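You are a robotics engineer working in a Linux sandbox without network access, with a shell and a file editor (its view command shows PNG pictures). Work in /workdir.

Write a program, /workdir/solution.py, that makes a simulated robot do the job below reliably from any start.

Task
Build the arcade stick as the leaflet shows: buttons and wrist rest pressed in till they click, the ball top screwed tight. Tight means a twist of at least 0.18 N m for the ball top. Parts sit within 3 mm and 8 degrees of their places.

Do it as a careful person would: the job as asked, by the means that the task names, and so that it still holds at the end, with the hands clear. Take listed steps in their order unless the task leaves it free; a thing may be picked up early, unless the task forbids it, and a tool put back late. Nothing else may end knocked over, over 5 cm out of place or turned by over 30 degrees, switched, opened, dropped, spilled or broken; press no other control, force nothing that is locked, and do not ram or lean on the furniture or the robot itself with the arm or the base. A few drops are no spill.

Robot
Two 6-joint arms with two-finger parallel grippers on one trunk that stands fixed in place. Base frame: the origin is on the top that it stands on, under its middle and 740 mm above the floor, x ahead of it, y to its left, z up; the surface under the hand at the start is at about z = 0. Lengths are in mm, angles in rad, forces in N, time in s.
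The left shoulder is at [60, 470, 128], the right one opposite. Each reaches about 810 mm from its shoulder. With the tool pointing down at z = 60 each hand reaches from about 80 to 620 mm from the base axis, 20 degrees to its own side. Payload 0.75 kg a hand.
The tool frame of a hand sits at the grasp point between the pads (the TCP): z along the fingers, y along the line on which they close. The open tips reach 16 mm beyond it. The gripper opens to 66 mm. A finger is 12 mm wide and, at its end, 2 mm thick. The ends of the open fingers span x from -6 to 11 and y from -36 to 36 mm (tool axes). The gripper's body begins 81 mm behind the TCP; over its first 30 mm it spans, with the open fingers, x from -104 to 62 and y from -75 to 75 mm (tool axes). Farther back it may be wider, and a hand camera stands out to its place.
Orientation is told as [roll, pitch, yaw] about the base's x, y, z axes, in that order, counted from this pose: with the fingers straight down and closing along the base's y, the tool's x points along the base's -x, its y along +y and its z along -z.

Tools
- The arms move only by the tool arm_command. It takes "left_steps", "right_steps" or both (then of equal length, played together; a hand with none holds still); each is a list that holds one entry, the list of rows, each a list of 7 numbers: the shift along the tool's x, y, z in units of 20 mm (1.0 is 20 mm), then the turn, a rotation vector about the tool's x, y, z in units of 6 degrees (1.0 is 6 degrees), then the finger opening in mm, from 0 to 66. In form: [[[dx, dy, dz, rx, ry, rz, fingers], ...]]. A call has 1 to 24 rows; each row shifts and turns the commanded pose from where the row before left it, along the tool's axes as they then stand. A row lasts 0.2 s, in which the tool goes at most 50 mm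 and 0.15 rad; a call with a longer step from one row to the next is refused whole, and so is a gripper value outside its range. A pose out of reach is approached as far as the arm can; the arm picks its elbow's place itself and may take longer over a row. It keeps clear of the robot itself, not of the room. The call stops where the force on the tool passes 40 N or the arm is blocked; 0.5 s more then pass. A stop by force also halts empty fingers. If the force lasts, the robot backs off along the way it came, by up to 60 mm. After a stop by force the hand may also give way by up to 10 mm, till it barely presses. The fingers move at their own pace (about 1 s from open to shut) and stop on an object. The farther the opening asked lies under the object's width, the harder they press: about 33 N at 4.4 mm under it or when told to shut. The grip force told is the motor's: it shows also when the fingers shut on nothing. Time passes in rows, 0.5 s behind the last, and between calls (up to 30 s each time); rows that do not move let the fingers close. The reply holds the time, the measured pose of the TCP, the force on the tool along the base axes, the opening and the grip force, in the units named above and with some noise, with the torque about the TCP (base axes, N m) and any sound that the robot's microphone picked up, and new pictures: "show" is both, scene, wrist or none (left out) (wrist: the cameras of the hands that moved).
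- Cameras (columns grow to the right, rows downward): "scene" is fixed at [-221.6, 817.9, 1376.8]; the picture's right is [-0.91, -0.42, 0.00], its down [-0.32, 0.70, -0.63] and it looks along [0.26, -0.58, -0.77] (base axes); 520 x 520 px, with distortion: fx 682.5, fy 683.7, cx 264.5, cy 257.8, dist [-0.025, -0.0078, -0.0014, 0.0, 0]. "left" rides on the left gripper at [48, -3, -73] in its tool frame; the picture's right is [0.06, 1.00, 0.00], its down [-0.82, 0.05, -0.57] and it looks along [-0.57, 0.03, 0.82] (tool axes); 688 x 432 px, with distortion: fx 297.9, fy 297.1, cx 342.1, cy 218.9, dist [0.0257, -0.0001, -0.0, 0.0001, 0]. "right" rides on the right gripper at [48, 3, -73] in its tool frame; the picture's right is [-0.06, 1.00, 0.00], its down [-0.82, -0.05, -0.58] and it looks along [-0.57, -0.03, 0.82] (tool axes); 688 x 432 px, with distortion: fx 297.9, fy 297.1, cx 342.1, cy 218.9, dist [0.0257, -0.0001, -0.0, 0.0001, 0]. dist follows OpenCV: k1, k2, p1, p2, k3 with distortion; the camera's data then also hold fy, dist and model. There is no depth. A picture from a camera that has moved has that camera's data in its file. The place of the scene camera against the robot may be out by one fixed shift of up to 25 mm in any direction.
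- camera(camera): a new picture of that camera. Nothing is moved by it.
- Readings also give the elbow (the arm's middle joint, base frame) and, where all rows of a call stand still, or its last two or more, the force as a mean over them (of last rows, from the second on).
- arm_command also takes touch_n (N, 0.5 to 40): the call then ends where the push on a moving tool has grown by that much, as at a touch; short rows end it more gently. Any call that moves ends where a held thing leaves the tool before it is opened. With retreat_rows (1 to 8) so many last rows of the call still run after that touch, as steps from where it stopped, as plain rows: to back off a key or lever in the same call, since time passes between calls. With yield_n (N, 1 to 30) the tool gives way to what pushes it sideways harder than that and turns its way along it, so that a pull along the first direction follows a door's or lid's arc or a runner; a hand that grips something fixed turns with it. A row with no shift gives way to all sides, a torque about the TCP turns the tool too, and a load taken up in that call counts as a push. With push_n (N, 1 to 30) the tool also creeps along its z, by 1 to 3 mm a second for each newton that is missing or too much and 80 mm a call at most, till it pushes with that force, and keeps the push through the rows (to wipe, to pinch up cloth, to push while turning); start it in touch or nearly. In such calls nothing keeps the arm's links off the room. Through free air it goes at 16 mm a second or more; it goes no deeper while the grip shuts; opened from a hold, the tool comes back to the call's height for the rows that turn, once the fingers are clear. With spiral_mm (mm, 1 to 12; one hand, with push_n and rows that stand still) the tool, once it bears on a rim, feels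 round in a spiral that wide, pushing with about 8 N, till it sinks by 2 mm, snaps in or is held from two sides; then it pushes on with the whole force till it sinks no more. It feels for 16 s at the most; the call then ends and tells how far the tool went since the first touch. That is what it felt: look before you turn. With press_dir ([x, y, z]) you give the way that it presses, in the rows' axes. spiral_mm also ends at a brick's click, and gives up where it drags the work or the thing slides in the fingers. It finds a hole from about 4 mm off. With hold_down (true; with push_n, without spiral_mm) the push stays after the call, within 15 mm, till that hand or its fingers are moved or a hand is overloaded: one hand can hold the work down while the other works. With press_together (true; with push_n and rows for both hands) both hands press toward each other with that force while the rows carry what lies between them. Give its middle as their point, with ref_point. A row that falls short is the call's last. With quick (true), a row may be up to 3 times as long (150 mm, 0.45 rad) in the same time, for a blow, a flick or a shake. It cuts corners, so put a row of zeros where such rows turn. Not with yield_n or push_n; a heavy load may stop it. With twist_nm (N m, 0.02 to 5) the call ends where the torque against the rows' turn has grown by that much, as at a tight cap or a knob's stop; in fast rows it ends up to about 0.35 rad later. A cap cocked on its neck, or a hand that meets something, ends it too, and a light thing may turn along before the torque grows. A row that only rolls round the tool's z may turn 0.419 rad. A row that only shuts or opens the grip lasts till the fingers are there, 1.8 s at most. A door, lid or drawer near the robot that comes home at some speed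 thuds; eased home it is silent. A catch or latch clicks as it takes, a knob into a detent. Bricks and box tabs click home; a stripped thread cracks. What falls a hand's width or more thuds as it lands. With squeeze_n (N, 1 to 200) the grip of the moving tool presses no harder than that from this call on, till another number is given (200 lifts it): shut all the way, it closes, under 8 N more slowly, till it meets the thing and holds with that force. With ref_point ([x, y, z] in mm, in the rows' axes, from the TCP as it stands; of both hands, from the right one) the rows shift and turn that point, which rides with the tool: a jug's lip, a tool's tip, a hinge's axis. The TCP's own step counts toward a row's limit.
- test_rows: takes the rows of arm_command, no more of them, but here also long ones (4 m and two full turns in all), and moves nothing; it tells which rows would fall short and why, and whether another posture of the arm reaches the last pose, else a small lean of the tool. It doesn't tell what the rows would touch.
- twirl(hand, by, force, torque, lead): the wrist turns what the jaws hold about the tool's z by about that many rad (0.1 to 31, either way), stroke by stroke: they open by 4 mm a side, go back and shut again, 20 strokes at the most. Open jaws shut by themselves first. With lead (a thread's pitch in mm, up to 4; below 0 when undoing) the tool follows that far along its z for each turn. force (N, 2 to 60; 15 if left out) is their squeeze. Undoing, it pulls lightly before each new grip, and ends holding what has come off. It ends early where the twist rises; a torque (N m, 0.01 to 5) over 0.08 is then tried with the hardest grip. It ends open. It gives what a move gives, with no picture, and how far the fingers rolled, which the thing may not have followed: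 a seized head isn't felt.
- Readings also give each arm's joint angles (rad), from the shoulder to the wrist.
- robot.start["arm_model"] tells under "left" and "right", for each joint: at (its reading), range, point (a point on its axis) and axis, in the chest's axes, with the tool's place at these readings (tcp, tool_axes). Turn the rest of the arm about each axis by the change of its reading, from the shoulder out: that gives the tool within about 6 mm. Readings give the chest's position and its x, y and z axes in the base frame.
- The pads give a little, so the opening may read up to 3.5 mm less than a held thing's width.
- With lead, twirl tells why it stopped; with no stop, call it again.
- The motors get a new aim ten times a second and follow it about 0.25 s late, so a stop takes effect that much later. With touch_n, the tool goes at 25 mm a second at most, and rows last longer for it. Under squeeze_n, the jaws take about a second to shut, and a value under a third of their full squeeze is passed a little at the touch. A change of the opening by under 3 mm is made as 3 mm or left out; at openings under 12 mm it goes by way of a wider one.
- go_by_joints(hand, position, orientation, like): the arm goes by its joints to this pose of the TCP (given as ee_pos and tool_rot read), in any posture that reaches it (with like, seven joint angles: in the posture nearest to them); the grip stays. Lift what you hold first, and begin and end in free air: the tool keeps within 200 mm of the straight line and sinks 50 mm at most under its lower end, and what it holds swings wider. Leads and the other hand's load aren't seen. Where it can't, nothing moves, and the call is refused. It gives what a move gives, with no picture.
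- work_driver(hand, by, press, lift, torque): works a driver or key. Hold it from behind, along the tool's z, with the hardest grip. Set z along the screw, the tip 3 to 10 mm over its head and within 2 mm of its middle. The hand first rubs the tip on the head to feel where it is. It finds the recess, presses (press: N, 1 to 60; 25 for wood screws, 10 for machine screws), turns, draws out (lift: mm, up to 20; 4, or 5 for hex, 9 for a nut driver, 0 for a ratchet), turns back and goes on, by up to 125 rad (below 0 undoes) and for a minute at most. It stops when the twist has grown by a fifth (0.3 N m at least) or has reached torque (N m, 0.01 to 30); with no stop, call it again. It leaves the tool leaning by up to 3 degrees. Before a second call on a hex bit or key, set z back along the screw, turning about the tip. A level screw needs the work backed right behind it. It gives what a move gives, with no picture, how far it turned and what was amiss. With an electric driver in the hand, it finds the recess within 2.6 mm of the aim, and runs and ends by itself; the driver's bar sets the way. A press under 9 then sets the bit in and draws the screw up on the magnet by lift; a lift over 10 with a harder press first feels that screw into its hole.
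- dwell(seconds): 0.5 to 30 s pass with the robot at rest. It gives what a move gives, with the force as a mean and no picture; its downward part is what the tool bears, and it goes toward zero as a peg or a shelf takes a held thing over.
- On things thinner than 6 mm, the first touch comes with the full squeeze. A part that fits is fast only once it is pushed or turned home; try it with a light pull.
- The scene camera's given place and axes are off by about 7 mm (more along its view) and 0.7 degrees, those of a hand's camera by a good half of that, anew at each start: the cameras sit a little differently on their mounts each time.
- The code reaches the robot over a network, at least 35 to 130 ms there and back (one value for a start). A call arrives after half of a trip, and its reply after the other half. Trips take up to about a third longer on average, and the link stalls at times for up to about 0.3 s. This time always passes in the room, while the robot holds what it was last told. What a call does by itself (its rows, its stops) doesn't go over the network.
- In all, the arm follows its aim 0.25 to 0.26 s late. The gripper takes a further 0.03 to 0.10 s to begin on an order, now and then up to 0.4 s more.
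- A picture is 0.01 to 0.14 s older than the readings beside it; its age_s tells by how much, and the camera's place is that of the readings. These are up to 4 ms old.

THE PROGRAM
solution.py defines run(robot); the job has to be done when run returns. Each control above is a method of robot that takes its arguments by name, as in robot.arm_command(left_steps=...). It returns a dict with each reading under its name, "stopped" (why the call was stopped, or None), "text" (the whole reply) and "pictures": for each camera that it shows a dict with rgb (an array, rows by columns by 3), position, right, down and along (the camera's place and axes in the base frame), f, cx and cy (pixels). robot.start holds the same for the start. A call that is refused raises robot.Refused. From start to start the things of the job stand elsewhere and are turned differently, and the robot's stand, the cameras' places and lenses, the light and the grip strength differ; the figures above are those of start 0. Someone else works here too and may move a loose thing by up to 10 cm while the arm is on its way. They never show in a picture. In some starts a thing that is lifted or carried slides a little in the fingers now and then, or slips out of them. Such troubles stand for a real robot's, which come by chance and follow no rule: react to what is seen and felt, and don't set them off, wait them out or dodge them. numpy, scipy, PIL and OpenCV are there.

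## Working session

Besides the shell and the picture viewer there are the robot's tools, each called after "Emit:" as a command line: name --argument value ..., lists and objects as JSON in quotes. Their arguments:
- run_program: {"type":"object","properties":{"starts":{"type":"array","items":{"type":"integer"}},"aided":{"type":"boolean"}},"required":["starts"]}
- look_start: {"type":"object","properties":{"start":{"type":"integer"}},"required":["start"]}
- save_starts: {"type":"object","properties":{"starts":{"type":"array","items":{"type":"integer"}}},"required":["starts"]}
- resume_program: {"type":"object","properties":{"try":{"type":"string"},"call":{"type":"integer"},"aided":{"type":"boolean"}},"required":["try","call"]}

Start 0 reads:
time_s: 0.0
left_ee_pos: [349.1, 46.9, 229.4]
left_tool_rot: [0.016, 0.01, -0.007]
left_wrist_force: [0.9, 0.0, 0.7]
left_ft_torque: [0.04, 0.03, 0.0]
left_width: 66.0
left_gripper_force: 0.1
left_joint angles: [0.97, 0.682, 0.0, 0.529, 0.002, 1.95, 0.965]
left_elbow: [193.1, 275.9, 323.0]
right_ee_pos: [343.0, -300.2, 277.6]
right_tool_rot: [-0.007, 0.008, 0.002]
right_wrist_force: [-0.6, 0.0, -0.3]
right_ft_torque: [-0.02, 0.0, -0.03]
right_width: 66.0
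right_gripper_force: 0.1
right_joint angles: [0.543, -0.079, 0.0, 1.497, -0.002, 1.735, 0.539]
right_elbow: [90.9, -452.1, 432.0]
chest position: [-0.0, -0.1, 128.1]
chest axes: [[1.0, 0.0, 0.0], [0.0, 1.0, 0.0], [0.0, 0.0, 1.0]]
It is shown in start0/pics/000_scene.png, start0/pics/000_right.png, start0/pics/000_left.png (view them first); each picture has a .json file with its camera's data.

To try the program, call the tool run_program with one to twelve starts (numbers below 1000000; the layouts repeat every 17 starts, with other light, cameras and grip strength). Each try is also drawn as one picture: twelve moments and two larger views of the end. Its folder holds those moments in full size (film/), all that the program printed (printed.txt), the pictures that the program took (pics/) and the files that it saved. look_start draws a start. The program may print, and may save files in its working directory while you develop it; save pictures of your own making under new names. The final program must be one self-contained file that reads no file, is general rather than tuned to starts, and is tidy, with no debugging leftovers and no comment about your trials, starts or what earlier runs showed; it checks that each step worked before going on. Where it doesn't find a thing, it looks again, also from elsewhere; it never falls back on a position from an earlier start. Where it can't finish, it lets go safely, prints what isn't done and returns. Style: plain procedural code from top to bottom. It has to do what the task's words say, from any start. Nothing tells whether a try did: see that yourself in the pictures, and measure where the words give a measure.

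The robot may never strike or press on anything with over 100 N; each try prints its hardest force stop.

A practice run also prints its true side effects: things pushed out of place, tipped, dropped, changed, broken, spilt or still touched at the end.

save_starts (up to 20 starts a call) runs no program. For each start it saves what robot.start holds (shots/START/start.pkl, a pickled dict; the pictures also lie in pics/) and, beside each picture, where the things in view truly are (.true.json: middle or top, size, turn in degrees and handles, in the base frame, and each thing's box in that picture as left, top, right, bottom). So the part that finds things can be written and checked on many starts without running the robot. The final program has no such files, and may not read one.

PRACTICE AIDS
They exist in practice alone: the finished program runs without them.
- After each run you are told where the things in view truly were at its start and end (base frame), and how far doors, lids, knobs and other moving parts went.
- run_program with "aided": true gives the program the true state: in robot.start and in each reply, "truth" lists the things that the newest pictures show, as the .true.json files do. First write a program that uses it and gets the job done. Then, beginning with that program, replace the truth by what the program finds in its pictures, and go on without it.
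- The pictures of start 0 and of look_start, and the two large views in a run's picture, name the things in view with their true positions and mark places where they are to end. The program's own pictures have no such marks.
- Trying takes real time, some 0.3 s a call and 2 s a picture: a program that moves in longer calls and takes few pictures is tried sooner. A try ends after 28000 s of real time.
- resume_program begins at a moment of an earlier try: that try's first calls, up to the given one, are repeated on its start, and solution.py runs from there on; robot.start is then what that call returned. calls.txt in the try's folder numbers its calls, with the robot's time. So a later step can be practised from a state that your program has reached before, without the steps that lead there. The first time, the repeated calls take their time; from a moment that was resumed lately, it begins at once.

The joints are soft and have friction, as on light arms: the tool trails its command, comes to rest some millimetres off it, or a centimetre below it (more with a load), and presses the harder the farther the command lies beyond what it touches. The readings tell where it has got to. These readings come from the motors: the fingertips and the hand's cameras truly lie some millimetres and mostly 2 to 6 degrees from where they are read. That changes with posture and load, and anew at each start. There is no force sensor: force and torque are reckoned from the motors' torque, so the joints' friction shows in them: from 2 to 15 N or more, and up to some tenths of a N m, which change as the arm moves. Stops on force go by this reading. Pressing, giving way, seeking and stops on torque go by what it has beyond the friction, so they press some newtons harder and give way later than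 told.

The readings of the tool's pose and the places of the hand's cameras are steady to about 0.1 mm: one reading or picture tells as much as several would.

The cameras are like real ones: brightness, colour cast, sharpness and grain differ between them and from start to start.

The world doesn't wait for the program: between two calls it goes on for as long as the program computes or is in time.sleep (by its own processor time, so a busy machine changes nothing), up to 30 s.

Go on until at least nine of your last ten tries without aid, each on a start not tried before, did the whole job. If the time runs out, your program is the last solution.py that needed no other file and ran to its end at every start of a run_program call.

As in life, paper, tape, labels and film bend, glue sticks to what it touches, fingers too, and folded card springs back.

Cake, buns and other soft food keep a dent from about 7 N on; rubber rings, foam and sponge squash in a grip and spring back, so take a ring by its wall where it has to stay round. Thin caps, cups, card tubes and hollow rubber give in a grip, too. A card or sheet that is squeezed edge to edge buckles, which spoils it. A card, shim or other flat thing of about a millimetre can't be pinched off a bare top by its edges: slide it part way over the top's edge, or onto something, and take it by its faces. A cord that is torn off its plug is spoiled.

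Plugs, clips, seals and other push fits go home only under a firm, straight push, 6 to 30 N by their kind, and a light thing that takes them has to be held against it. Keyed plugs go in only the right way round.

```bash
cd /workdir; ls -laR . | head -50; cat start0/pics/*.json; nproc; free -g; python3 -V
```

```text
.:
total 16
drwxr-xr-x  4 agent agent 4096 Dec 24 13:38 .
drwxr-xr-x 22 root  root  4096 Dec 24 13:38 ..
drwxr-xr-x  2 agent agent 4096 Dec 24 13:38 pics
drwxr-xr-x  3 agent agent 4096 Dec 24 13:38 start0

./pics:
total 8
drwxr-xr-x 2 agent agent 4096 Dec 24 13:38 .
drwxr-xr-x 4 agent agent 4096 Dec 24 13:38 ..

./start0:
total 12
drwxr-xr-x 3 agent agent 4096 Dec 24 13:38 .
drwxr-xr-x 4 agent agent 4096 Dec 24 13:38 ..
drwxr-xr-x 2 agent agent 4096 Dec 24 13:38 pics

./start0/pics:
total 1068
drwxr-xr-x 2 agent agent   4096 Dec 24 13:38 .
drwxr-xr-x 3 agent agent   4096 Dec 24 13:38 ..
-rw-r--r-- 1 agent agent    268 Jan  1  1970 000_left.json
-rw-r--r-- 1 agent agent 332640 Jan  1  1970 000_left.png
-rw-r--r-- 1 agent agent    273 Jan  1  1970 000_right.json
-rw-r--r-- 1 agent agent 381611 Jan  1  1970 000_right.png
-rw-r--r-- 1 agent agent    274 Jan  1  1970 000_scene.json
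-rw-r--r-- 1 agent agent 351901 Jan  1  1970 000_scene.png
{"position": [302.5, 43.0, 302.7], "right": [-0.0534, 0.9984, 0.0155], "down": [0.8236, 0.0353, 0.566], "along": [0.5645, 0.043, -0.8242], "f": 297.9, "cx": 342.1, "cy": 218.9, "fy": 297.1, "dist": [0.0257, -0.0001, -0.0, 0.0001, 0], "model": "radial", "age_s": 0.032}{"position": [295.3, -296.5, 350.5], "right": [0.0568, 0.9983, -0.008], "down": [0.8221, -0.0422, 0.5678], "along": [0.5665, -0.0388, -0.8231], "f": 297.9, "cx": 342.1, "cy": 218.9, "fy": 297.1, "dist": [0.0257, -0.0001, -0.0, 0.0001, 0], "model": "radial", "age_s": 0.033}{"position": [-221.6, 817.9, 1376.8], "right": [-0.9093, -0.4162, 0.0], "down": [-0.3215, 0.7025, -0.6349], "along": [0.2642, -0.5773, -0.7726], "f": 682.5, "cx": 264.5, "cy": 257.8, "fy": 683.7, "dist": [-0.025, -0.0078, -0.0014, 0.0, 0], "model": "radial", "age_s": 0.029}2
               total        used        free      shared  buff/cache   available
Mem:               3           0           3           0           0           3
Swap:              0           0           0
Python 3.13.15
```

View /workdir/start0/pics/000_scene.png

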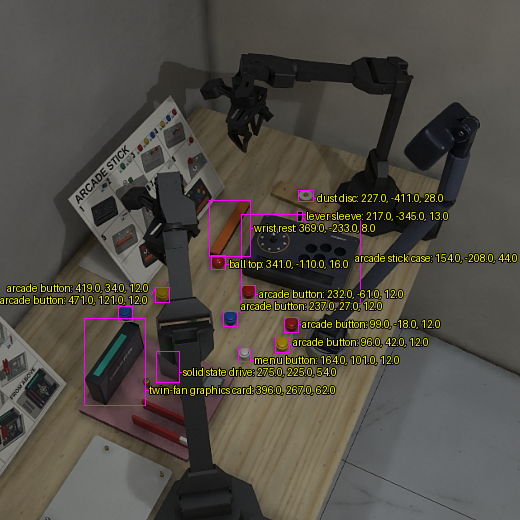

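View /workdir/start0/pics/000_right.png

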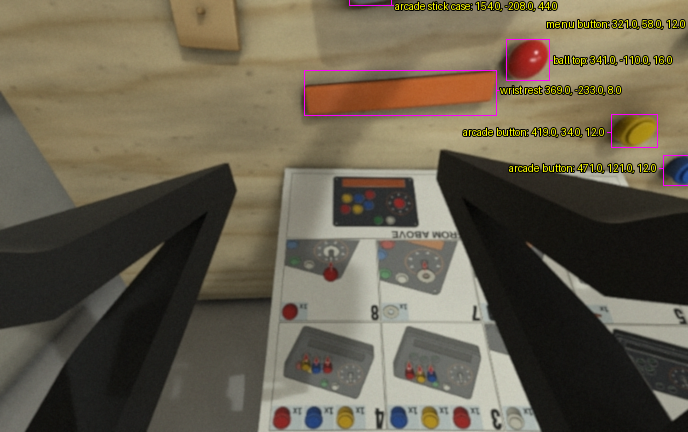

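View /workdir/start0/pics/000_left.png

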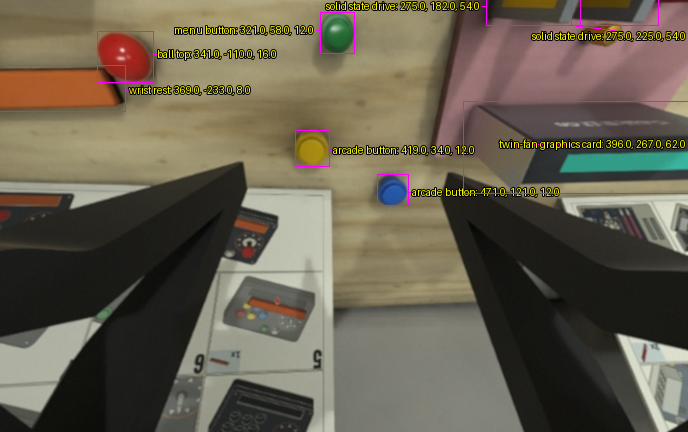

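Emit:
save_starts --starts '[0,1,2,3,4,5,6,7,8,9,10,11,12,13,14,15,16]'

```text
shots/0: start.pkl, pics/000_scene.true.json, pics/000_right.true.json, pics/000_left.true.json
shots/1: start.pkl, pics/000_scene.true.json, pics/000_right.true.json, pics/000_left.true.json
shots/2: start.pkl, pics/000_scene.true.json, pics/000_right.true.json, pics/000_left.true.json
shots/3: start.pkl, pics/000_scene.true.json, pics/000_right.true.json, pics/000_left.true.json
shots/4: start.pkl, pics/000_scene.true.json, pics/000_right.true.json, pics/000_left.true.json
shots/5: start.pkl, pics/000_scene.true.json, pics/000_right.true.json, pics/000_left.true.json
shots/6: start.pkl, pics/000_scene.true.json, pics/000_right.true.json, pics/000_left.true.json
shots/7: start.pkl, pics/000_scene.true.json, pics/000_right.true.json, pics/000_left.true.json
shots/8: start.pkl, pics/000_scene.true.json, pics/000_right.true.json, pics/000_left.true.json
shots/9: start.pkl, pics/000_scene.true.json, pics/000_right.true.json, pics/000_left.true.json
shots/10: start.pkl, pics/000_scene.true.json, pics/000_right.true.json, pics/000_left.true.json
shots/11: start.pkl, pics/000_scene.true.json, pics/000_right.true.json, pics/000_left.true.json
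shots/12: start.pkl, pics/000_scene.true.json, pics/000_right.true.json, pics/000_left.true.json
shots/13: start.pkl, pics/000_scene.true.json, pics/000_right.true.json, pics/000_left.true.json
shots/14: start.pkl, pics/000_scene.true.json, pics/000_right.true.json, pics/000_left.true.json
shots/15: start.pkl, pics/000_scene.true.json, pics/000_right.true.json, pics/000_left.true.json
shots/16: start.pkl, pics/000_scene.true.json, pics/000_right.true.json, pics/000_left.true.json
```

Emit:
look_start --start 1

```text
time_s: 0.0
left_ee_pos: [345.6, 69.5, 228.9]
left_tool_rot: [0.012, 0.012, -0.006]
left_wrist_force: [-1.0, 0.4, -0.2]
left_ft_torque: [-0.01, 0.01, 0.01]
left_width: 65.9
left_gripper_force: 0.1
left_joint angles: [0.951, 0.536, 0.0, 0.789, 0.002, 1.834, 0.946]
left_elbow: [178.9, 304.2, 355.8]
right_ee_pos: [322.6, -265.3, 257.5]
right_tool_rot: [-0.009, 0.011, 0.003]
right_wrist_force: [-0.2, -0.8, 0.3]
right_ft_torque: [0.04, 0.01, -0.01]
right_width: 65.9
right_gripper_force: 0.0
right_joint angles: [0.661, -0.075, 0.0, 1.559, 0.0, 1.672, 0.658]
right_elbow: [88.8, -447.0, 432.0]
chest position: [0.0, 0.1, 128.0]
chest axes: [[1.0, 0.0, 0.0], [0.0, 1.0, 0.0], [0.0, 0.0, 1.0]]
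pictures: runs/002_start1/pics/000_scene.png, runs/002_start1/pics/000_right.png, runs/002_start1/pics/000_left.png
```

```bash
cd /workdir; cat shots/0/pics/000_scene.true.json; echo; python3 -c "
import pickle
d=pickle.load(open('shots/0/start.pkl','rb'))
for k,v in d.items():
    if k!='pictures': print(k,repr(v))
for k,v in d['pictures'].items(): print(k,{a:(b if a!='rgb' else b.shape) for a,b in v.items()})
"; pip list 2>/dev/null
```

```text
{"time_s": 0.0, "things": [{"name": "arcade stick case", "centre": [154.0, -208.0, 44.0], "size": [260.0, 180.0, 87.0], "yaw": -175.0, "tilt": 0, "foot_top_z": [0.0, 87.0], "box": [241, 214, 360, 303]}, {"name": "lever sleeve", "centre": [217.0, -345.0, 13.0], "size": [13.0, 13.0, 27.0], "yaw": -124.0, "tilt": 0, "foot_top_z": [0.0, 27.0], "box": [297, 211, 302, 221]}, {"name": "dust disc", "centre": [227.0, -411.0, 28.0], "size": [38.0, 38.0, 2.0], "yaw": -95.0, "tilt": 0, "foot_top_z": [27.0, 29.0], "box": [298, 190, 313, 201]}, {"name": "arcade button", "centre": [237.0, 27.0, 12.0], "size": [33.0, 33.0, 24.0], "yaw": -152.0, "tilt": 0, "foot_top_z": [0.0, 25.0], "box": [223, 311, 237, 326]}, {"name": "arcade button", "centre": [96.0, 42.0, 12.0], "size": [33.0, 33.0, 24.0], "yaw": 152.0, "tilt": 0, "foot_top_z": [0.0, 25.0], "box": [275, 337, 289, 352]}, {"name": "arcade button", "centre": [99.0, -18.0, 12.0], "size": [33.0, 33.0, 24.0], "yaw": 147.0, "tilt": 0, "foot_top_z": [0.0, 25.0], "box": [284, 317, 298, 332]}, {"name": "arcade button", "centre": [232.0, -61.0, 12.0], "size": [33.0, 33.0, 24.0], "yaw": 74.0, "tilt": 0, "foot_top_z": [0.0, 25.0], "box": [241, 285, 255, 299]}, {"name": "arcade button", "centre": [471.0, 121.0, 12.0], "size": [33.0, 33.0, 24.0], "yaw": 149.0, "tilt": 0, "foot_top_z": [0.0, 25.0], "box":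 [118, 306, 132, 321]}, {"name": "arcade button", "centre": [419.0, 34.0, 12.0], "size": [33.0, 33.0, 24.0], "yaw": 85.0, "tilt": 0, "foot_top_z": [0.0, 25.0], "box": [155, 287, 169, 302]}, {"name": "menu button", "centre": [164.0, 101.0, 12.0], "size": [27.0, 27.0, 24.0], "yaw": 168.0, "tilt": 0, "foot_top_z": [0.0, 25.0], "box": [238, 347, 250, 361]}, {"name": "menu button", "centre": [321.0, 58.0, 12.0], "size": [27.0, 27.0, 24.0], "yaw": 38.0, "tilt": 0, "foot_top_z": [0.0, 25.0]}, {"name": "wrist rest", "centre": [369.0, -233.0, 8.0], "size": [199.0, 29.0, 16.0], "yaw": -88.0, "tilt": 0, "foot_top_z": [0.0, 16.0], "box": [209, 200, 250, 256]}, {"name": "ball top", "centre": [341.0, -110.0, 16.0], "size": [34.0, 34.0, 33.0], "yaw": 38.0, "tilt": 0, "foot_top_z": [0.0, 33.0], "box": [211, 255, 225, 269]}, {"name": "solid state drive", "centre": [275.0, 182.0, 54.0], "size": [7.0, 70.0, 100.0], "yaw": -90.0, "tilt": 0, "foot_top_z": [4.0, 104.0]}, {"name": "solid state drive", "centre": [275.0, 225.0, 54.0], "size": [7.0, 70.0, 100.0], "yaw": -90.0, "tilt": 0, "foot_top_z": [4.0, 104.0], "box": [156, 351, 179, 382]}, {"name": "twin-fan graphics card", "centre": [396.0, 267.0, 62.0], "size": [161.0, 38.0, 108.0], "yaw": -90.0, "tilt": 0, "foot_top_z": [9.0, 116.0], "box": [84, 318, 145, 405]}]}
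stopped None
text 'time_s: 0.0\nleft_ee_pos: [349.1, 46.9, 229.4]\nleft_tool_rot: [0.016, 0.01, -0.007]\nleft_wrist_force: [0.9, 0.0, 0.7]\nleft_ft_torque: [0.04, 0.03, 0.0]\nleft_width: 66.0\nleft_gripper_force: 0.1\nleft_joint angles: [0.97, 0.682, 0.0, 0.529, 0.002, 1.95, 0.965]\nleft_elbow: [193.1, 275.9, 323.0]\nright_ee_pos: [343.0, -300.2, 277.6]\nright_tool_rot: [-0.007, 0.008, 0.002]\nright_wrist_force: [-0.6, 0.0, -0.3]\nright_ft_torque: [-0.02, 0.0, -0.03]\nright_width: 66.0\nright_gripper_force: 0.1\nright_joint angles: [0.543, -0.079, 0.0, 1.497, -0.002, 1.735, 0.539]\nright_elbow: [90.9, -452.1, 432.0]\nchest position: [-0.0, -0.1, 128.1]\nchest axes: [[1.0, 0.0, 0.0], [0.0, 1.0, 0.0], [0.0, 0.0, 1.0]]'
time_s 0.0
left_ee_pos [349.1, 46.9, 229.4]
left_tool_rot [0.016, 0.01, -0.007]
left_wrist_force [0.9, 0.0, 0.7]
left_ft_torque [0.04, 0.03, 0.0]
left_width 66.0
left_gripper_force 0.1
left_joint angles [0.97, 0.682, 0.0, 0.529, 0.002, 1.95, 0.965]
left_elbow [193.1, 275.9, 323.0]
right_ee_pos [343.0, -300.2, 277.6]
right_tool_rot [-0.007, 0.008, 0.002]
right_wrist_force [-0.6, 0.0, -0.3]
right_ft_torque [-0.02, 0.0, -0.03]
right_width 66.0
right_gripper_force 0.1
right_joint angles [0.543, -0.079, 0.0, 1.497, -0.002, 1.735, 0.539]
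right_elbow [90.9, -452.1, 432.0]
chest position [-0.0, -0.1, 128.1]
chest axes [[1.0, 0.0, 0.0], [0.0, 1.0, 0.0], [0.0, 0.0, 1.0]]
arm_model {'left': {'at': [0.97128, 0.68207, 0.0, 0.52901, 0.00105, 1.94953, 0.96447], 'range': [[-3.05433, 3.05433], [-1.81514, 1.22173], [0.0, 0.0], [0.03491, 3.10669], [-3.05433, 3.05433], [-1.8326, 2.19911], [-3.05433, 3.05433]], 'point': [[60.0, 470.0, -48.0], [60.0, 470.0, 0.0], [60.0, 470.0, 0.0], [192.8, 275.7, 195.4], [298.5, 121.2, 265.8], [351.3, 43.9, 301.0], [350.1, 45.5, 196.2]], 'axis': [[0.0, 0.0, -1.0], [0.8256, 0.5643, 0.0], [0.0, 0.0, 0.0], [0.8256, 0.5643, 0.0], [-0.5282, 0.7727, -0.352], [0.8258, 0.564, -0.001], [0.0115, -0.0151, 0.9998]], 'slides': [False, False, False, False, False, False, False], 'tcp': [349.0, 46.9, 101.3], 'tool_axes': [[-0.9999, 0.0062, 0.0108], [0.0064, 0.9999, 0.015], [-0.0108, 0.0151, -0.9998]]}, 'right': {'at': [0.5421, -0.07906, 0.0, 1.49819, -0.00157, 1.73416, 0.53861], 'range': [[-3.05433, 3.05433], [-1.81514, 1.22173], [0.0, 0.0], [0.03491, 3.10669], [-3.05433, 3.05433], [-1.8326, 2.19911], [-3.05433, 3.05433]], 'point': [[60.0, -470.0, -48.0], [60.0, -470.0, 0.0], [60.0, -470.0, 0.0], [90.6, -451.6, 303.8], [259.9, -349.6, 334.0], [344.6, -298.6, 349.1], [343.6, -299.3, 244.4]], 'axis': [[0.0, 0.0, 1.0], [-0.5159, 0.8566, 0.0], [0.0, 0.0, 0.0], [-0.5159, 0.8566, 0.0], [0.8468, 0.51, 0.151], [-0.5157, 0.8567, -0.0015], [-0.0093, -0.0073, -0.9999]], 'slides': [False, False, False, False, False, False, False], 'tcp': [342.8, -300.0, 149.4], 'tool_axes': [[-1.0, -0.0024, 0.0085], [-0.0025, 1.0, -0.0073], [-0.0085, -0.0073, -0.9999]]}}
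scene {'position': array([-221.6,  817.9, 1376.8]), 'right': array([-0.9093, -0.4162,  0.    ]), 'down': array([-0.3215,  0.7025, -0.6349]), 'along': array([ 0.2642, -0.5773, -0.7726]), 'f': 682.5, 'cx': 264.5, 'cy': 257.8, 'fy': 683.7, 'dist': array([-0.025 , -0.0078, -0.0014,  0.    ,  0.    ]), 'model': 'radial', 'age_s': 0.029, 'rgb': (520, 520, 3)}
right {'position': array([ 295.3, -296.5,  350.5]), 'right': array([ 0.0568,  0.9983, -0.008 ]), 'down': array([ 0.8221, -0.0422,  0.5678]), 'along': array([ 0.5665, -0.0388, -0.8231]), 'f': 297.9, 'cx': 342.1, 'cy': 218.9, 'fy': 297.1, 'dist': array([ 0.0257, -0.0001, -0.    ,  0.0001,  0.    ]), 'model': 'radial', 'age_s': 0.033, 'rgb': (432, 688, 3)}
left {'position': array([302.5,  43. , 302.7]), 'right': array([-0.0534,  0.9984,  0.0155]), 'down': array([0.8236, 0.0353, 0.566 ]), 'along': array([ 0.5645,  0.043 , -0.8242]), 'f': 297.9, 'cx': 342.1, 'cy': 218.9, 'fy': 297.1, 'dist': array([ 0.0257, -0.0001, -0.    ,  0.0001,  0.    ]), 'model': 'radial', 'age_s': 0.032, 'rgb': (432, 688, 3)}
```

```bash
cd /workdir; python3 -c "
from PIL import Image
import numpy as np
for n,rng in enumerate([range(0,6),range(6,12),range(12,17)]):
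    im=Image.new('RGB',(520*3,1040))
    for i,s in enumerate(rng):
        im.paste(Image.open(f'shots/{s}/pics/000_scene.png'),(520*(i%3),520*(i//3)))
    im.save(f'/tmp/m{n}.png')
"
```

```text
(no output)
```

View /tmp/m0.png

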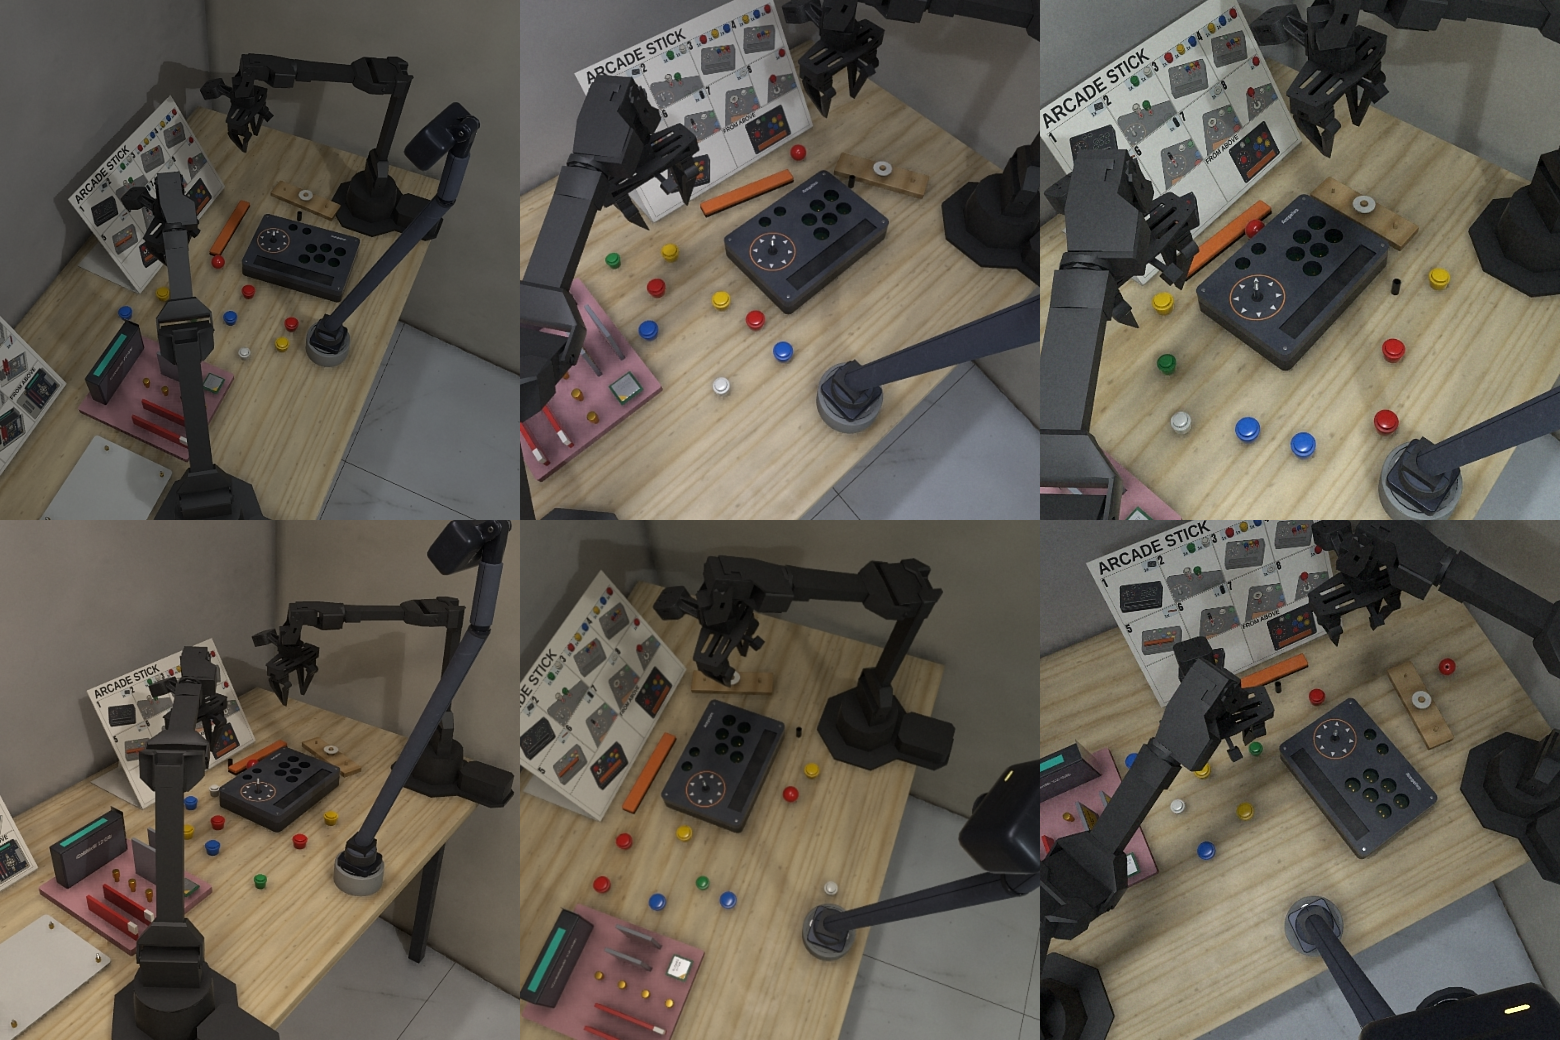

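View /tmp/m1.png

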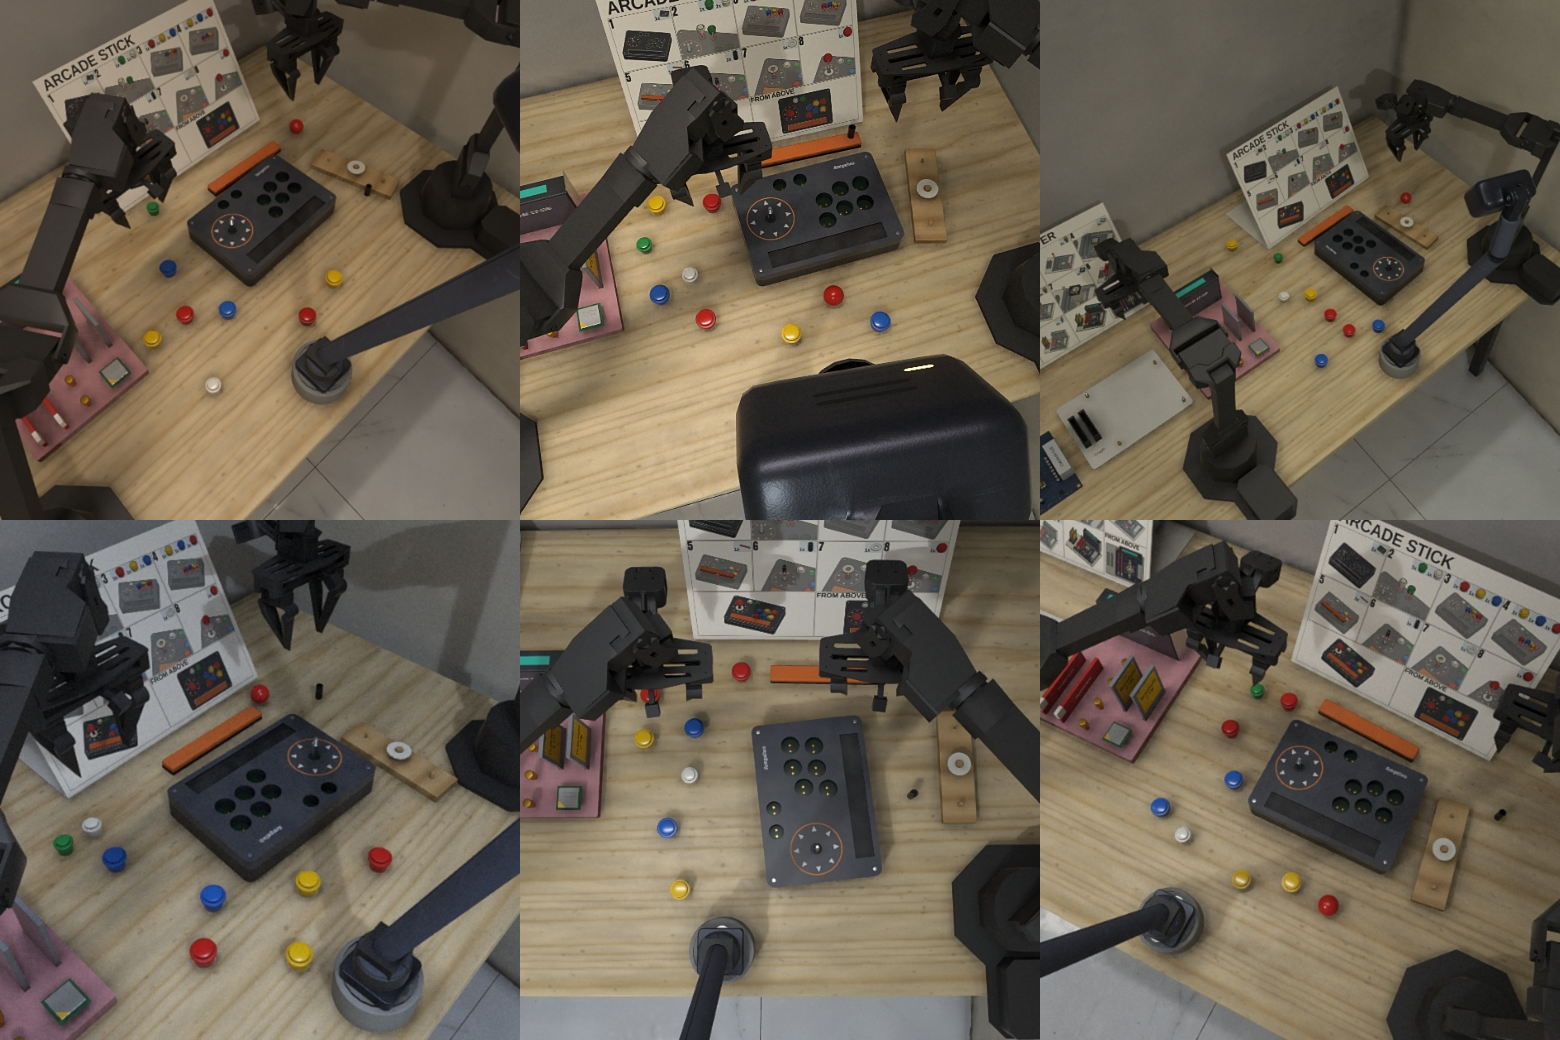

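View /tmp/m2.png

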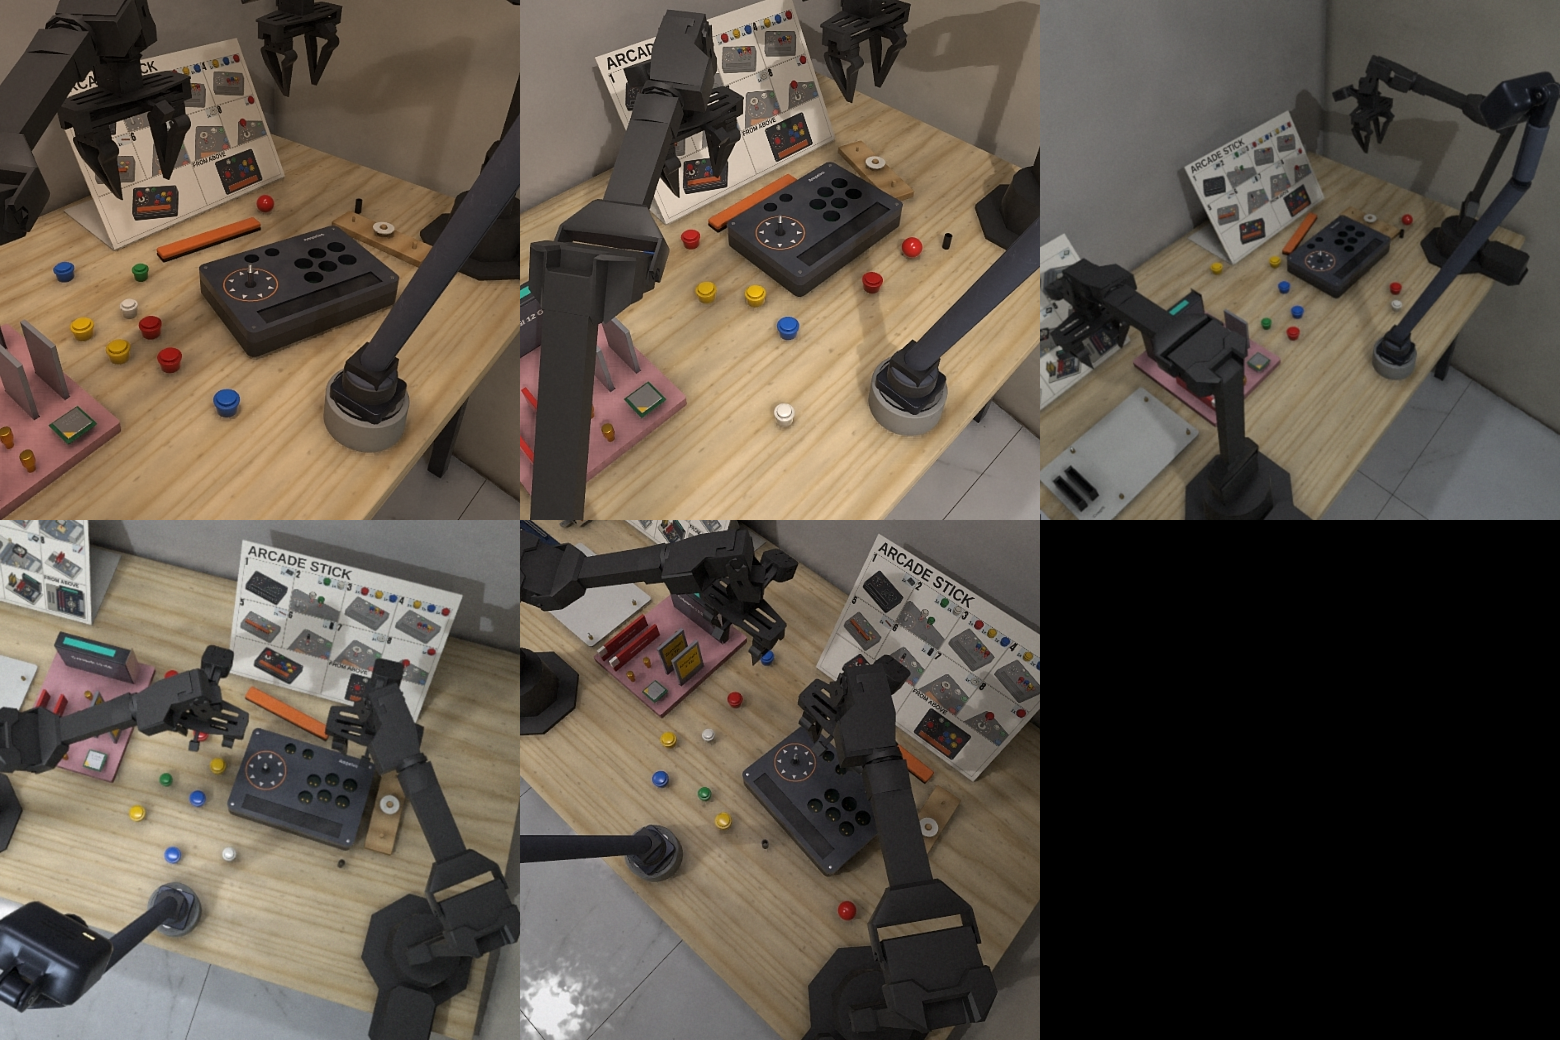

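```bash
cd /workdir; python3 -c "
import json,pickle
for s in range(17):
    th={}
    for c in ['scene','left','right']:
        for t in json.load(open(f'shots/{s}/pics/000_{c}.true.json'))['things']:
            th[(t['name'],tuple(t['centre']))]=t
    d=pickle.load(open(f'shots/{s}/start.pkl','rb'))
    print(s,'L',d['left_ee_pos'],'R',d['right_ee_pos'],'sh',d['arm_model']['left']['point'][0],d['arm_model']['right']['point'][0],d['chest position'],'cam',d['pictures']['scene']['position'],d['pictures']['scene']['f'],d['pictures']['left']['f'],d['pictures']['right']['f'])
    o={}
    for (n,c),t in th.items():
        o.setdefault(n,[]).append([int(x) for x in c]+([int(t['yaw'])] if n in('arcade stick case','wrist rest') else []) + ([('tilt',t['tilt'])] if t['tilt'] else []))
    for n in o: 
        if n in ('arcade stick case','lever sleeve','dust disc','arcade button','menu button','wrist rest','ball top'): print('   ',n,o[n])
    print('    other',[n for n in o if n not in ('arcade stick case','lever sleeve','dust disc','arcade button','menu button','wrist rest','ball top')])
"; python3 -c "
import numpy,scipy,cv2,PIL;print(numpy.__version__,scipy.__version__,cv2.__version__,PIL.__version__)
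import matplotlib"
```

```text
0 L [349.1, 46.9, 229.4] R [343.0, -300.2, 277.6] sh [60.0, 470.0, -48.0] [60.0, -470.0, -48.0] [-0.0, -0.1, 128.1] cam [-221.6  817.9 1376.8] 682.5 297.9 297.9
    arcade stick case [[154, -208, 44, -175]]
    lever sleeve [[217, -345, 13]]
    dust disc [[227, -411, 28]]
    arcade button [[237, 27, 12], [96, 42, 12], [99, -18, 12], [232, -61, 12], [471, 121, 12], [419, 34, 12]]
    menu button [[164, 101, 12], [321, 58, 12]]
    wrist rest [[369, -233, 8, -88]]
    ball top [[341, -110, 16]]
    other ['solid state drive', 'twin-fan graphics card']
1 L [345.6, 69.5, 228.9] R [322.6, -265.3, 257.5] sh [60.0, 470.0, -48.0] [60.0, -470.0, -48.0] [0.0, 0.1, 128.0] cam [-149.7  271.9  851.9] 531.9 297.9 297.9
    arcade stick case [[267, -155, 44, -89]]
    lever sleeve [[319, -327, 13]]
    dust disc [[294, -390, 28]]
    arcade button [[128, 25, 12], [416, 53, 12], [369, 115, 12], [203, 22, 12], [307, 172, 12], [272, 44, 12]]
    menu button [[148, 138, 12], [470, 142, 12]]
    wrist rest [[439, -151, 8, -103]]
    ball top [[449, -297, 16]]
    other ['solid state drive', 'peg holder']
2 L [342.7, 83.5, 228.6] R [286.8, -207.1, 306.8] sh [60.0, 470.0, -48.0] [60.0, -470.0, -48.0] [0.0, 0.0, 128.1] cam [-70.9 324.7 864.4] 669.9 297.9 297.9
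    arcade stick case [[324, -161, 44, -91]]
    lever sleeve [[193, -248, 13]]
    dust disc [[324, -351, 28]]
    arcade button [[222, 73, 12], [148, -303, 12], [81, -49, 12], [135, -150, 12], [150, 45, 12], [458, -5, 12]]
    menu button [[300, 119, 12], [379, 67, 12]]
    wrist rest [[473, -162, 8, -95]]
    ball top [[439, -202, 17, ('tilt', 69)]]
    other ['solid state drive', 'processor']
3 L [339.2, 94.3, 229.7] R [341.0, -239.5, 231.0] sh [60.0, 470.0, -48.0] [60.0, -470.0, -48.0] [0.2, -0.0, 127.9] cam [-503.5  950.4  936.7] 682.5 297.9 297.9
    arcade stick case [[310, -150, 44, -90]]
    lever sleeve [[488, -171, 13]]
    dust disc [[312, -372, 28]]
    arcade button [[448, 20, 12], [154, -133, 12], [160, -19, 12], [346, 39, 12], [295, 115, 12], [377, 109, 12]]
    menu button [[439, -54, 12], [146, 138, 12]]
    wrist rest [[459, -252, 8, -95]]
    ball top [[433, -196, 17, ('tilt', 1)]]
    other ['solid state drive', 'peg holder']
4 L [394.7, 469.8, 203.1] R [288.9, -302.9, 342.9] sh [60.0, 470.0, -48.0] [60.0, -470.0, -48.0] [0.0, -0.0, 127.9] cam [   5.   229.1 1148.9] 578.8 297.9 297.9
    arcade stick case [[317, -266, 44, -92]]
    lever sleeve [[196, -401, 13]]
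    dust disc [[388, -479, 28]]
    arcade button [[333, 55, 12], [341, -94, 12], [452, 60, 12], [450, -37, 12], [204, 5, 12], [138, -319, 12]]
    menu button [[21, -84, 12], [264, -10, 12]]
    wrist rest [[471, -201, 8, -93]]
    ball top [[163, -250, 16]]
    other ['open computer frame', 'memory bar', 'leaflet']
5 L [288.0, 11.4, 229.5] R [370.6, -253.5, 253.0] sh [60.0, 470.0, -48.0] [60.0, -470.0, -48.0] [-0.0, -0.1, 127.9] cam [-27.3  40.3 964.5] 515.7 297.9 297.9
    arcade stick case [[208, -194, 44, -170]]
    lever sleeve [[450, -146, 13]]
    dust disc [[291, -387, 28]]
    arcade button [[206, 116, 12], [353, 62, 12], [395, -206, 12], [464, 90, 12], [427, 173, 12], [242, 21, 12]]
    menu button [[306, 131, 12], [347, -49, 12]]
    wrist rest [[487, -127, 8, -91]]
    ball top [[337, -478, 17, ('tilt', 145)]]
    other ['solid state drive', 'peg holder']
6 L [342.2, 86.1, 229.1] R [346.3, -295.6, 256.0] sh [60.0, 470.0, -48.0] [60.0, -470.0, -48.0] [-0.1, 0.1, 128.0] cam [-155.4  286.8  863.7] 512.3 297.9 297.9
    arcade stick case [[305, -154, 44, -87]]
    lever sleeve [[208, -374, 13]]
    dust disc [[262, -394, 28]]
    arcade button [[349, 58, 12], [251, 170, 12], [91, -62, 12], [248, 97, 12], [202, 35, 12], [111, -156, 12]]
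    menu button [[111, 147, 12], [488, -11, 12]]
    wrist rest [[443, -231, 8, 90]]
    ball top [[449, -400, 16]]
    other ['solid state drive', 'peg holder']
7 L [288.3, 8.7, 229.1] R [306.2, -284.6, 288.3] sh [60.0, 470.0, -48.0] [60.0, -470.0, -48.0] [-0.2, -0.0, 127.9] cam [-124.1   25.7  931.7] 577.3 297.9 297.9
    arcade stick case [[310, -150, 44, -90]]
    lever sleeve [[461, -268, 29]]
    dust disc [[308, -358, 28]]
    arcade button [[103, -196, 12], [124, -51, 12], [396, 16, 12], [187, 76, 12], [251, 140, 12], [419, 111, 12]]
    menu button [[270, 84, 12], [348, 147, 12]]
    wrist rest [[459, -185, 8, -92]]
    ball top [[167, -137, 16]]
    other ['solid state drive', 'peg holder']
8 L [395.8, 469.5, 225.8] R [376.6, -363.4, 232.0] sh [60.0, 470.0, -48.0] [60.0, -470.0, -48.0] [-0.2, 0.0, 128.1] cam [-537.1  730.6 1507.5] 682.5 297.9 297.9
    arcade stick case [[283, -156, 44, 5]]
    lever sleeve [[431, -198, 6, ('tilt', 90)]]
    dust disc [[307, -327, 28]]
    arcade button [[103, -26, 12], [565, 109, 12], [207, 47, 12], [140, 42, 12], [118, 154, 12], [290, 47, 12]]
    menu button [[330, 106, 12], [446, 35, 12]]
    wrist rest [[457, -150, 8, -87]]
    ball top [[385, -401, 16]]
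    other ['twin-fan graphics card', 'peg holder', 'thumb nut']
9 L [342.1, 84.5, 229.8] R [335.9, -248.0, 232.1] sh [60.0, 470.0, -48.0] [60.0, -470.0, -48.0] [0.1, 0.2, 128.0] cam [-148.5  351.8  708.2] 638.3 297.9 297.9
    arcade stick case [[289, -146, 44, 86]]
    lever sleeve [[400, -393, 13]]
    dust disc [[200, -343, 28]]
    arcade button [[225, 41, 12], [90, 30, 12], [104, -156, 12], [178, 104, 12], [368, 87, 12], [150, -59, 12]]
    menu button [[437, 73, 12], [441, 119, 12]]
    wrist rest [[451, -182, 8, -92]]
    ball top [[469, -312, 17, ('tilt', 145)]]
    other ['solid state drive', 'peg holder']
10 L [346.8, 61.8, 229.8] R [355.4, -218.3, 231.5] sh [60.0, 470.0, -48.0] [60.0, -470.0, -48.0] [0.1, 0.1, 128.1] cam [  85.1 -124.2 1001.2] 602.4 297.9 297.9
    arcade stick case [[233, -146, 44, 6]]
    lever sleeve [[245, -308, 13]]
    dust disc [[293, -384, 28]]
    arcade button [[359, 54, 12], [93, 71, 12], [419, 131, 12], [459, -24, 12], [191, 94, 12], [341, 137, 12]]
    menu button [[278, 60, 12], [488, 179, 12]]
    wrist rest [[455, -173, 8, -91]]
    ball top [[482, -288, 16]]
    other ['solid state drive', 'peg holder']
11 L [350.2, 44.9, 228.6] R [408.1, -383.1, 230.8] sh [60.0, 470.0, -48.0] [60.0, -470.0, -48.0] [0.1, 0.1, 128.0] cam [  -7.7 -254.8  964.5] 563.7 297.9 297.9
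    arcade stick case [[310, -150, 44, -90]]
    lever sleeve [[405, -417, 13]]
    dust disc [[300, -349, 28]]
    arcade button [[259, 27, 12], [109, -68, 12], [345, 82, 12], [443, 11, 12], [158, 117, 12], [142, -145, 12]]
    menu button [[133, 56, 12], [437, 75, 12]]
    wrist rest [[457, -145, 8, 85]]
    ball top [[134, -215, 16]]
    other ['peg holder', 'solid state drive']
12 L [275.7, 84.6, 275.8] R [324.8, -263.6, 293.4] sh [60.0, 470.0, -48.0] [60.0, -470.0, -48.0] [0.0, 0.0, 128.0] cam [-235.3  442.8  602. ] 588.4 297.9 297.9
    arcade stick case [[214, -133, 44, -110]]
    lever sleeve [[295, -423, 13]]
    dust disc [[204, -365, 28]]
    arcade button [[138, 101, 12], [314, 135, 12], [321, 73, 12], [249, 99, 12], [533, 80, 12], [391, 142, 12]]
    menu button [[378, 68, 12], [439, -3, 12]]
    wrist rest [[432, -155, 8, -106]]
    ball top [[433, -305, 16]]
    other ['solid state drive', 'processor']
13 L [348.5, 52.8, 228.9] R [285.6, -209.0, 288.5] sh [60.0, 470.0, -48.0] [60.0, -470.0, -48.0] [0.0, 0.2, 127.9] cam [-215.7  436.7  742.1] 618.1 297.9 297.9
    arcade stick case [[320, -164, 44, -91]]
    lever sleeve [[140, -302, 13]]
    dust disc [[361, -377, 28]]
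    arcade button [[469, 75, 12], [342, 66, 12], [170, -136, 12], [456, 5, 12], [199, 26, 12], [282, 16, 12]]
    menu button [[99, 135, 12], [518, 164, 12]]
    wrist rest [[457, -146, 8, -92]]
    ball top [[172, -244, 16]]
    other ['solid state drive', 'processor']
14 L [395.2, 470.0, 203.8] R [316.7, -351.9, 315.4] sh [60.0, 470.0, -48.0] [60.0, -470.0, -48.0] [0.0, 0.1, 128.0] cam [-335.6  769.1 1064. ] 557.1 297.9 297.9
    arcade stick case [[308, -219, 44, -92]]
    lever sleeve [[222, -422, 13]]
    dust disc [[329, -412, 28]]
    arcade button [[273, 18, 12], [552, 24, 12], [238, 80, 12], [119, -210, 12], [357, -32, 12], [442, -95, 12]]
    menu button [[84, -156, 12], [310, 96, 12]]
    wrist rest [[467, -244, 8, 104]]
    ball top [[242, -489, 16]]
    other ['open computer frame', 'memory bar', 'twin-fan graphics card']
15 L [287.8, 13.0, 228.8] R [323.9, -263.9, 262.1] sh [60.0, 470.0, -48.0] [60.0, -470.0, -48.0] [0.0, 0.0, 127.9] cam [ -87.9 -231.1 1348.9] 682.5 297.9 297.9
    arcade stick case [[302, -168, 44, -92]]
    lever sleeve [[180, -285, 13]]
    dust disc [[320, -347, 28]]
    arcade button [[225, 29, 12], [304, 11, 12], [363, 66, 12], [466, 166, 12], [101, 39, 12], [161, 136, 12]]
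    menu button [[135, -67, 12], [245, 104, 12]]
    wrist rest [[461, -95, 8, -103]]
    ball top [[368, -411, 16]]
    other ['peg holder', 'solid state drive']
16 L [344.4, 76.5, 229.1] R [310.9, -165.8, 230.0] sh [60.0, 470.0, -48.0] [60.0, -470.0, -48.0] [-0.1, 0.2, 128.1] cam [  23.9 -298.2  918.1] 472.9 297.9 297.9
    arcade stick case [[290, -158, 44, -98]]
    lever sleeve [[154, -142, 13]]
    dust disc [[386, -357, 28]]
    arcade button [[471, 142, 12], [133, -51, 12], [445, 3, 12], [344, 119, 12], [112, 104, 12], [183, 155, 12]]
    menu button [[245, 101, 12], [148, 15, 12]]
    wrist rest [[483, -202, 8, -91]]
    ball top [[162, -338, 16]]
    other ['solid state drive', 'processor']
2.3.5 1.16.1 4.12.0 12.3.0Traceback (most recent call last):
  File "<string>", line 3, in <module>
    import matplotlib
ModuleNotFoundError: No module named 'matplotlib'
```

```bash
cd /workdir; python3 -c "
from PIL import Image
import numpy as np
for n,rng in enumerate([range(0,6),range(6,12),range(12,17)]):
    im=Image.new('RGB',(688*2,432*3))
    for i,s in enumerate(rng):
        im.paste(Image.open(f'shots/{s}/pics/000_right.png').rotate(180),(688*(i%2),432*(i//2)))
    im.save(f'/tmp/m{n}.png')
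"
```

```text
(no output)
```

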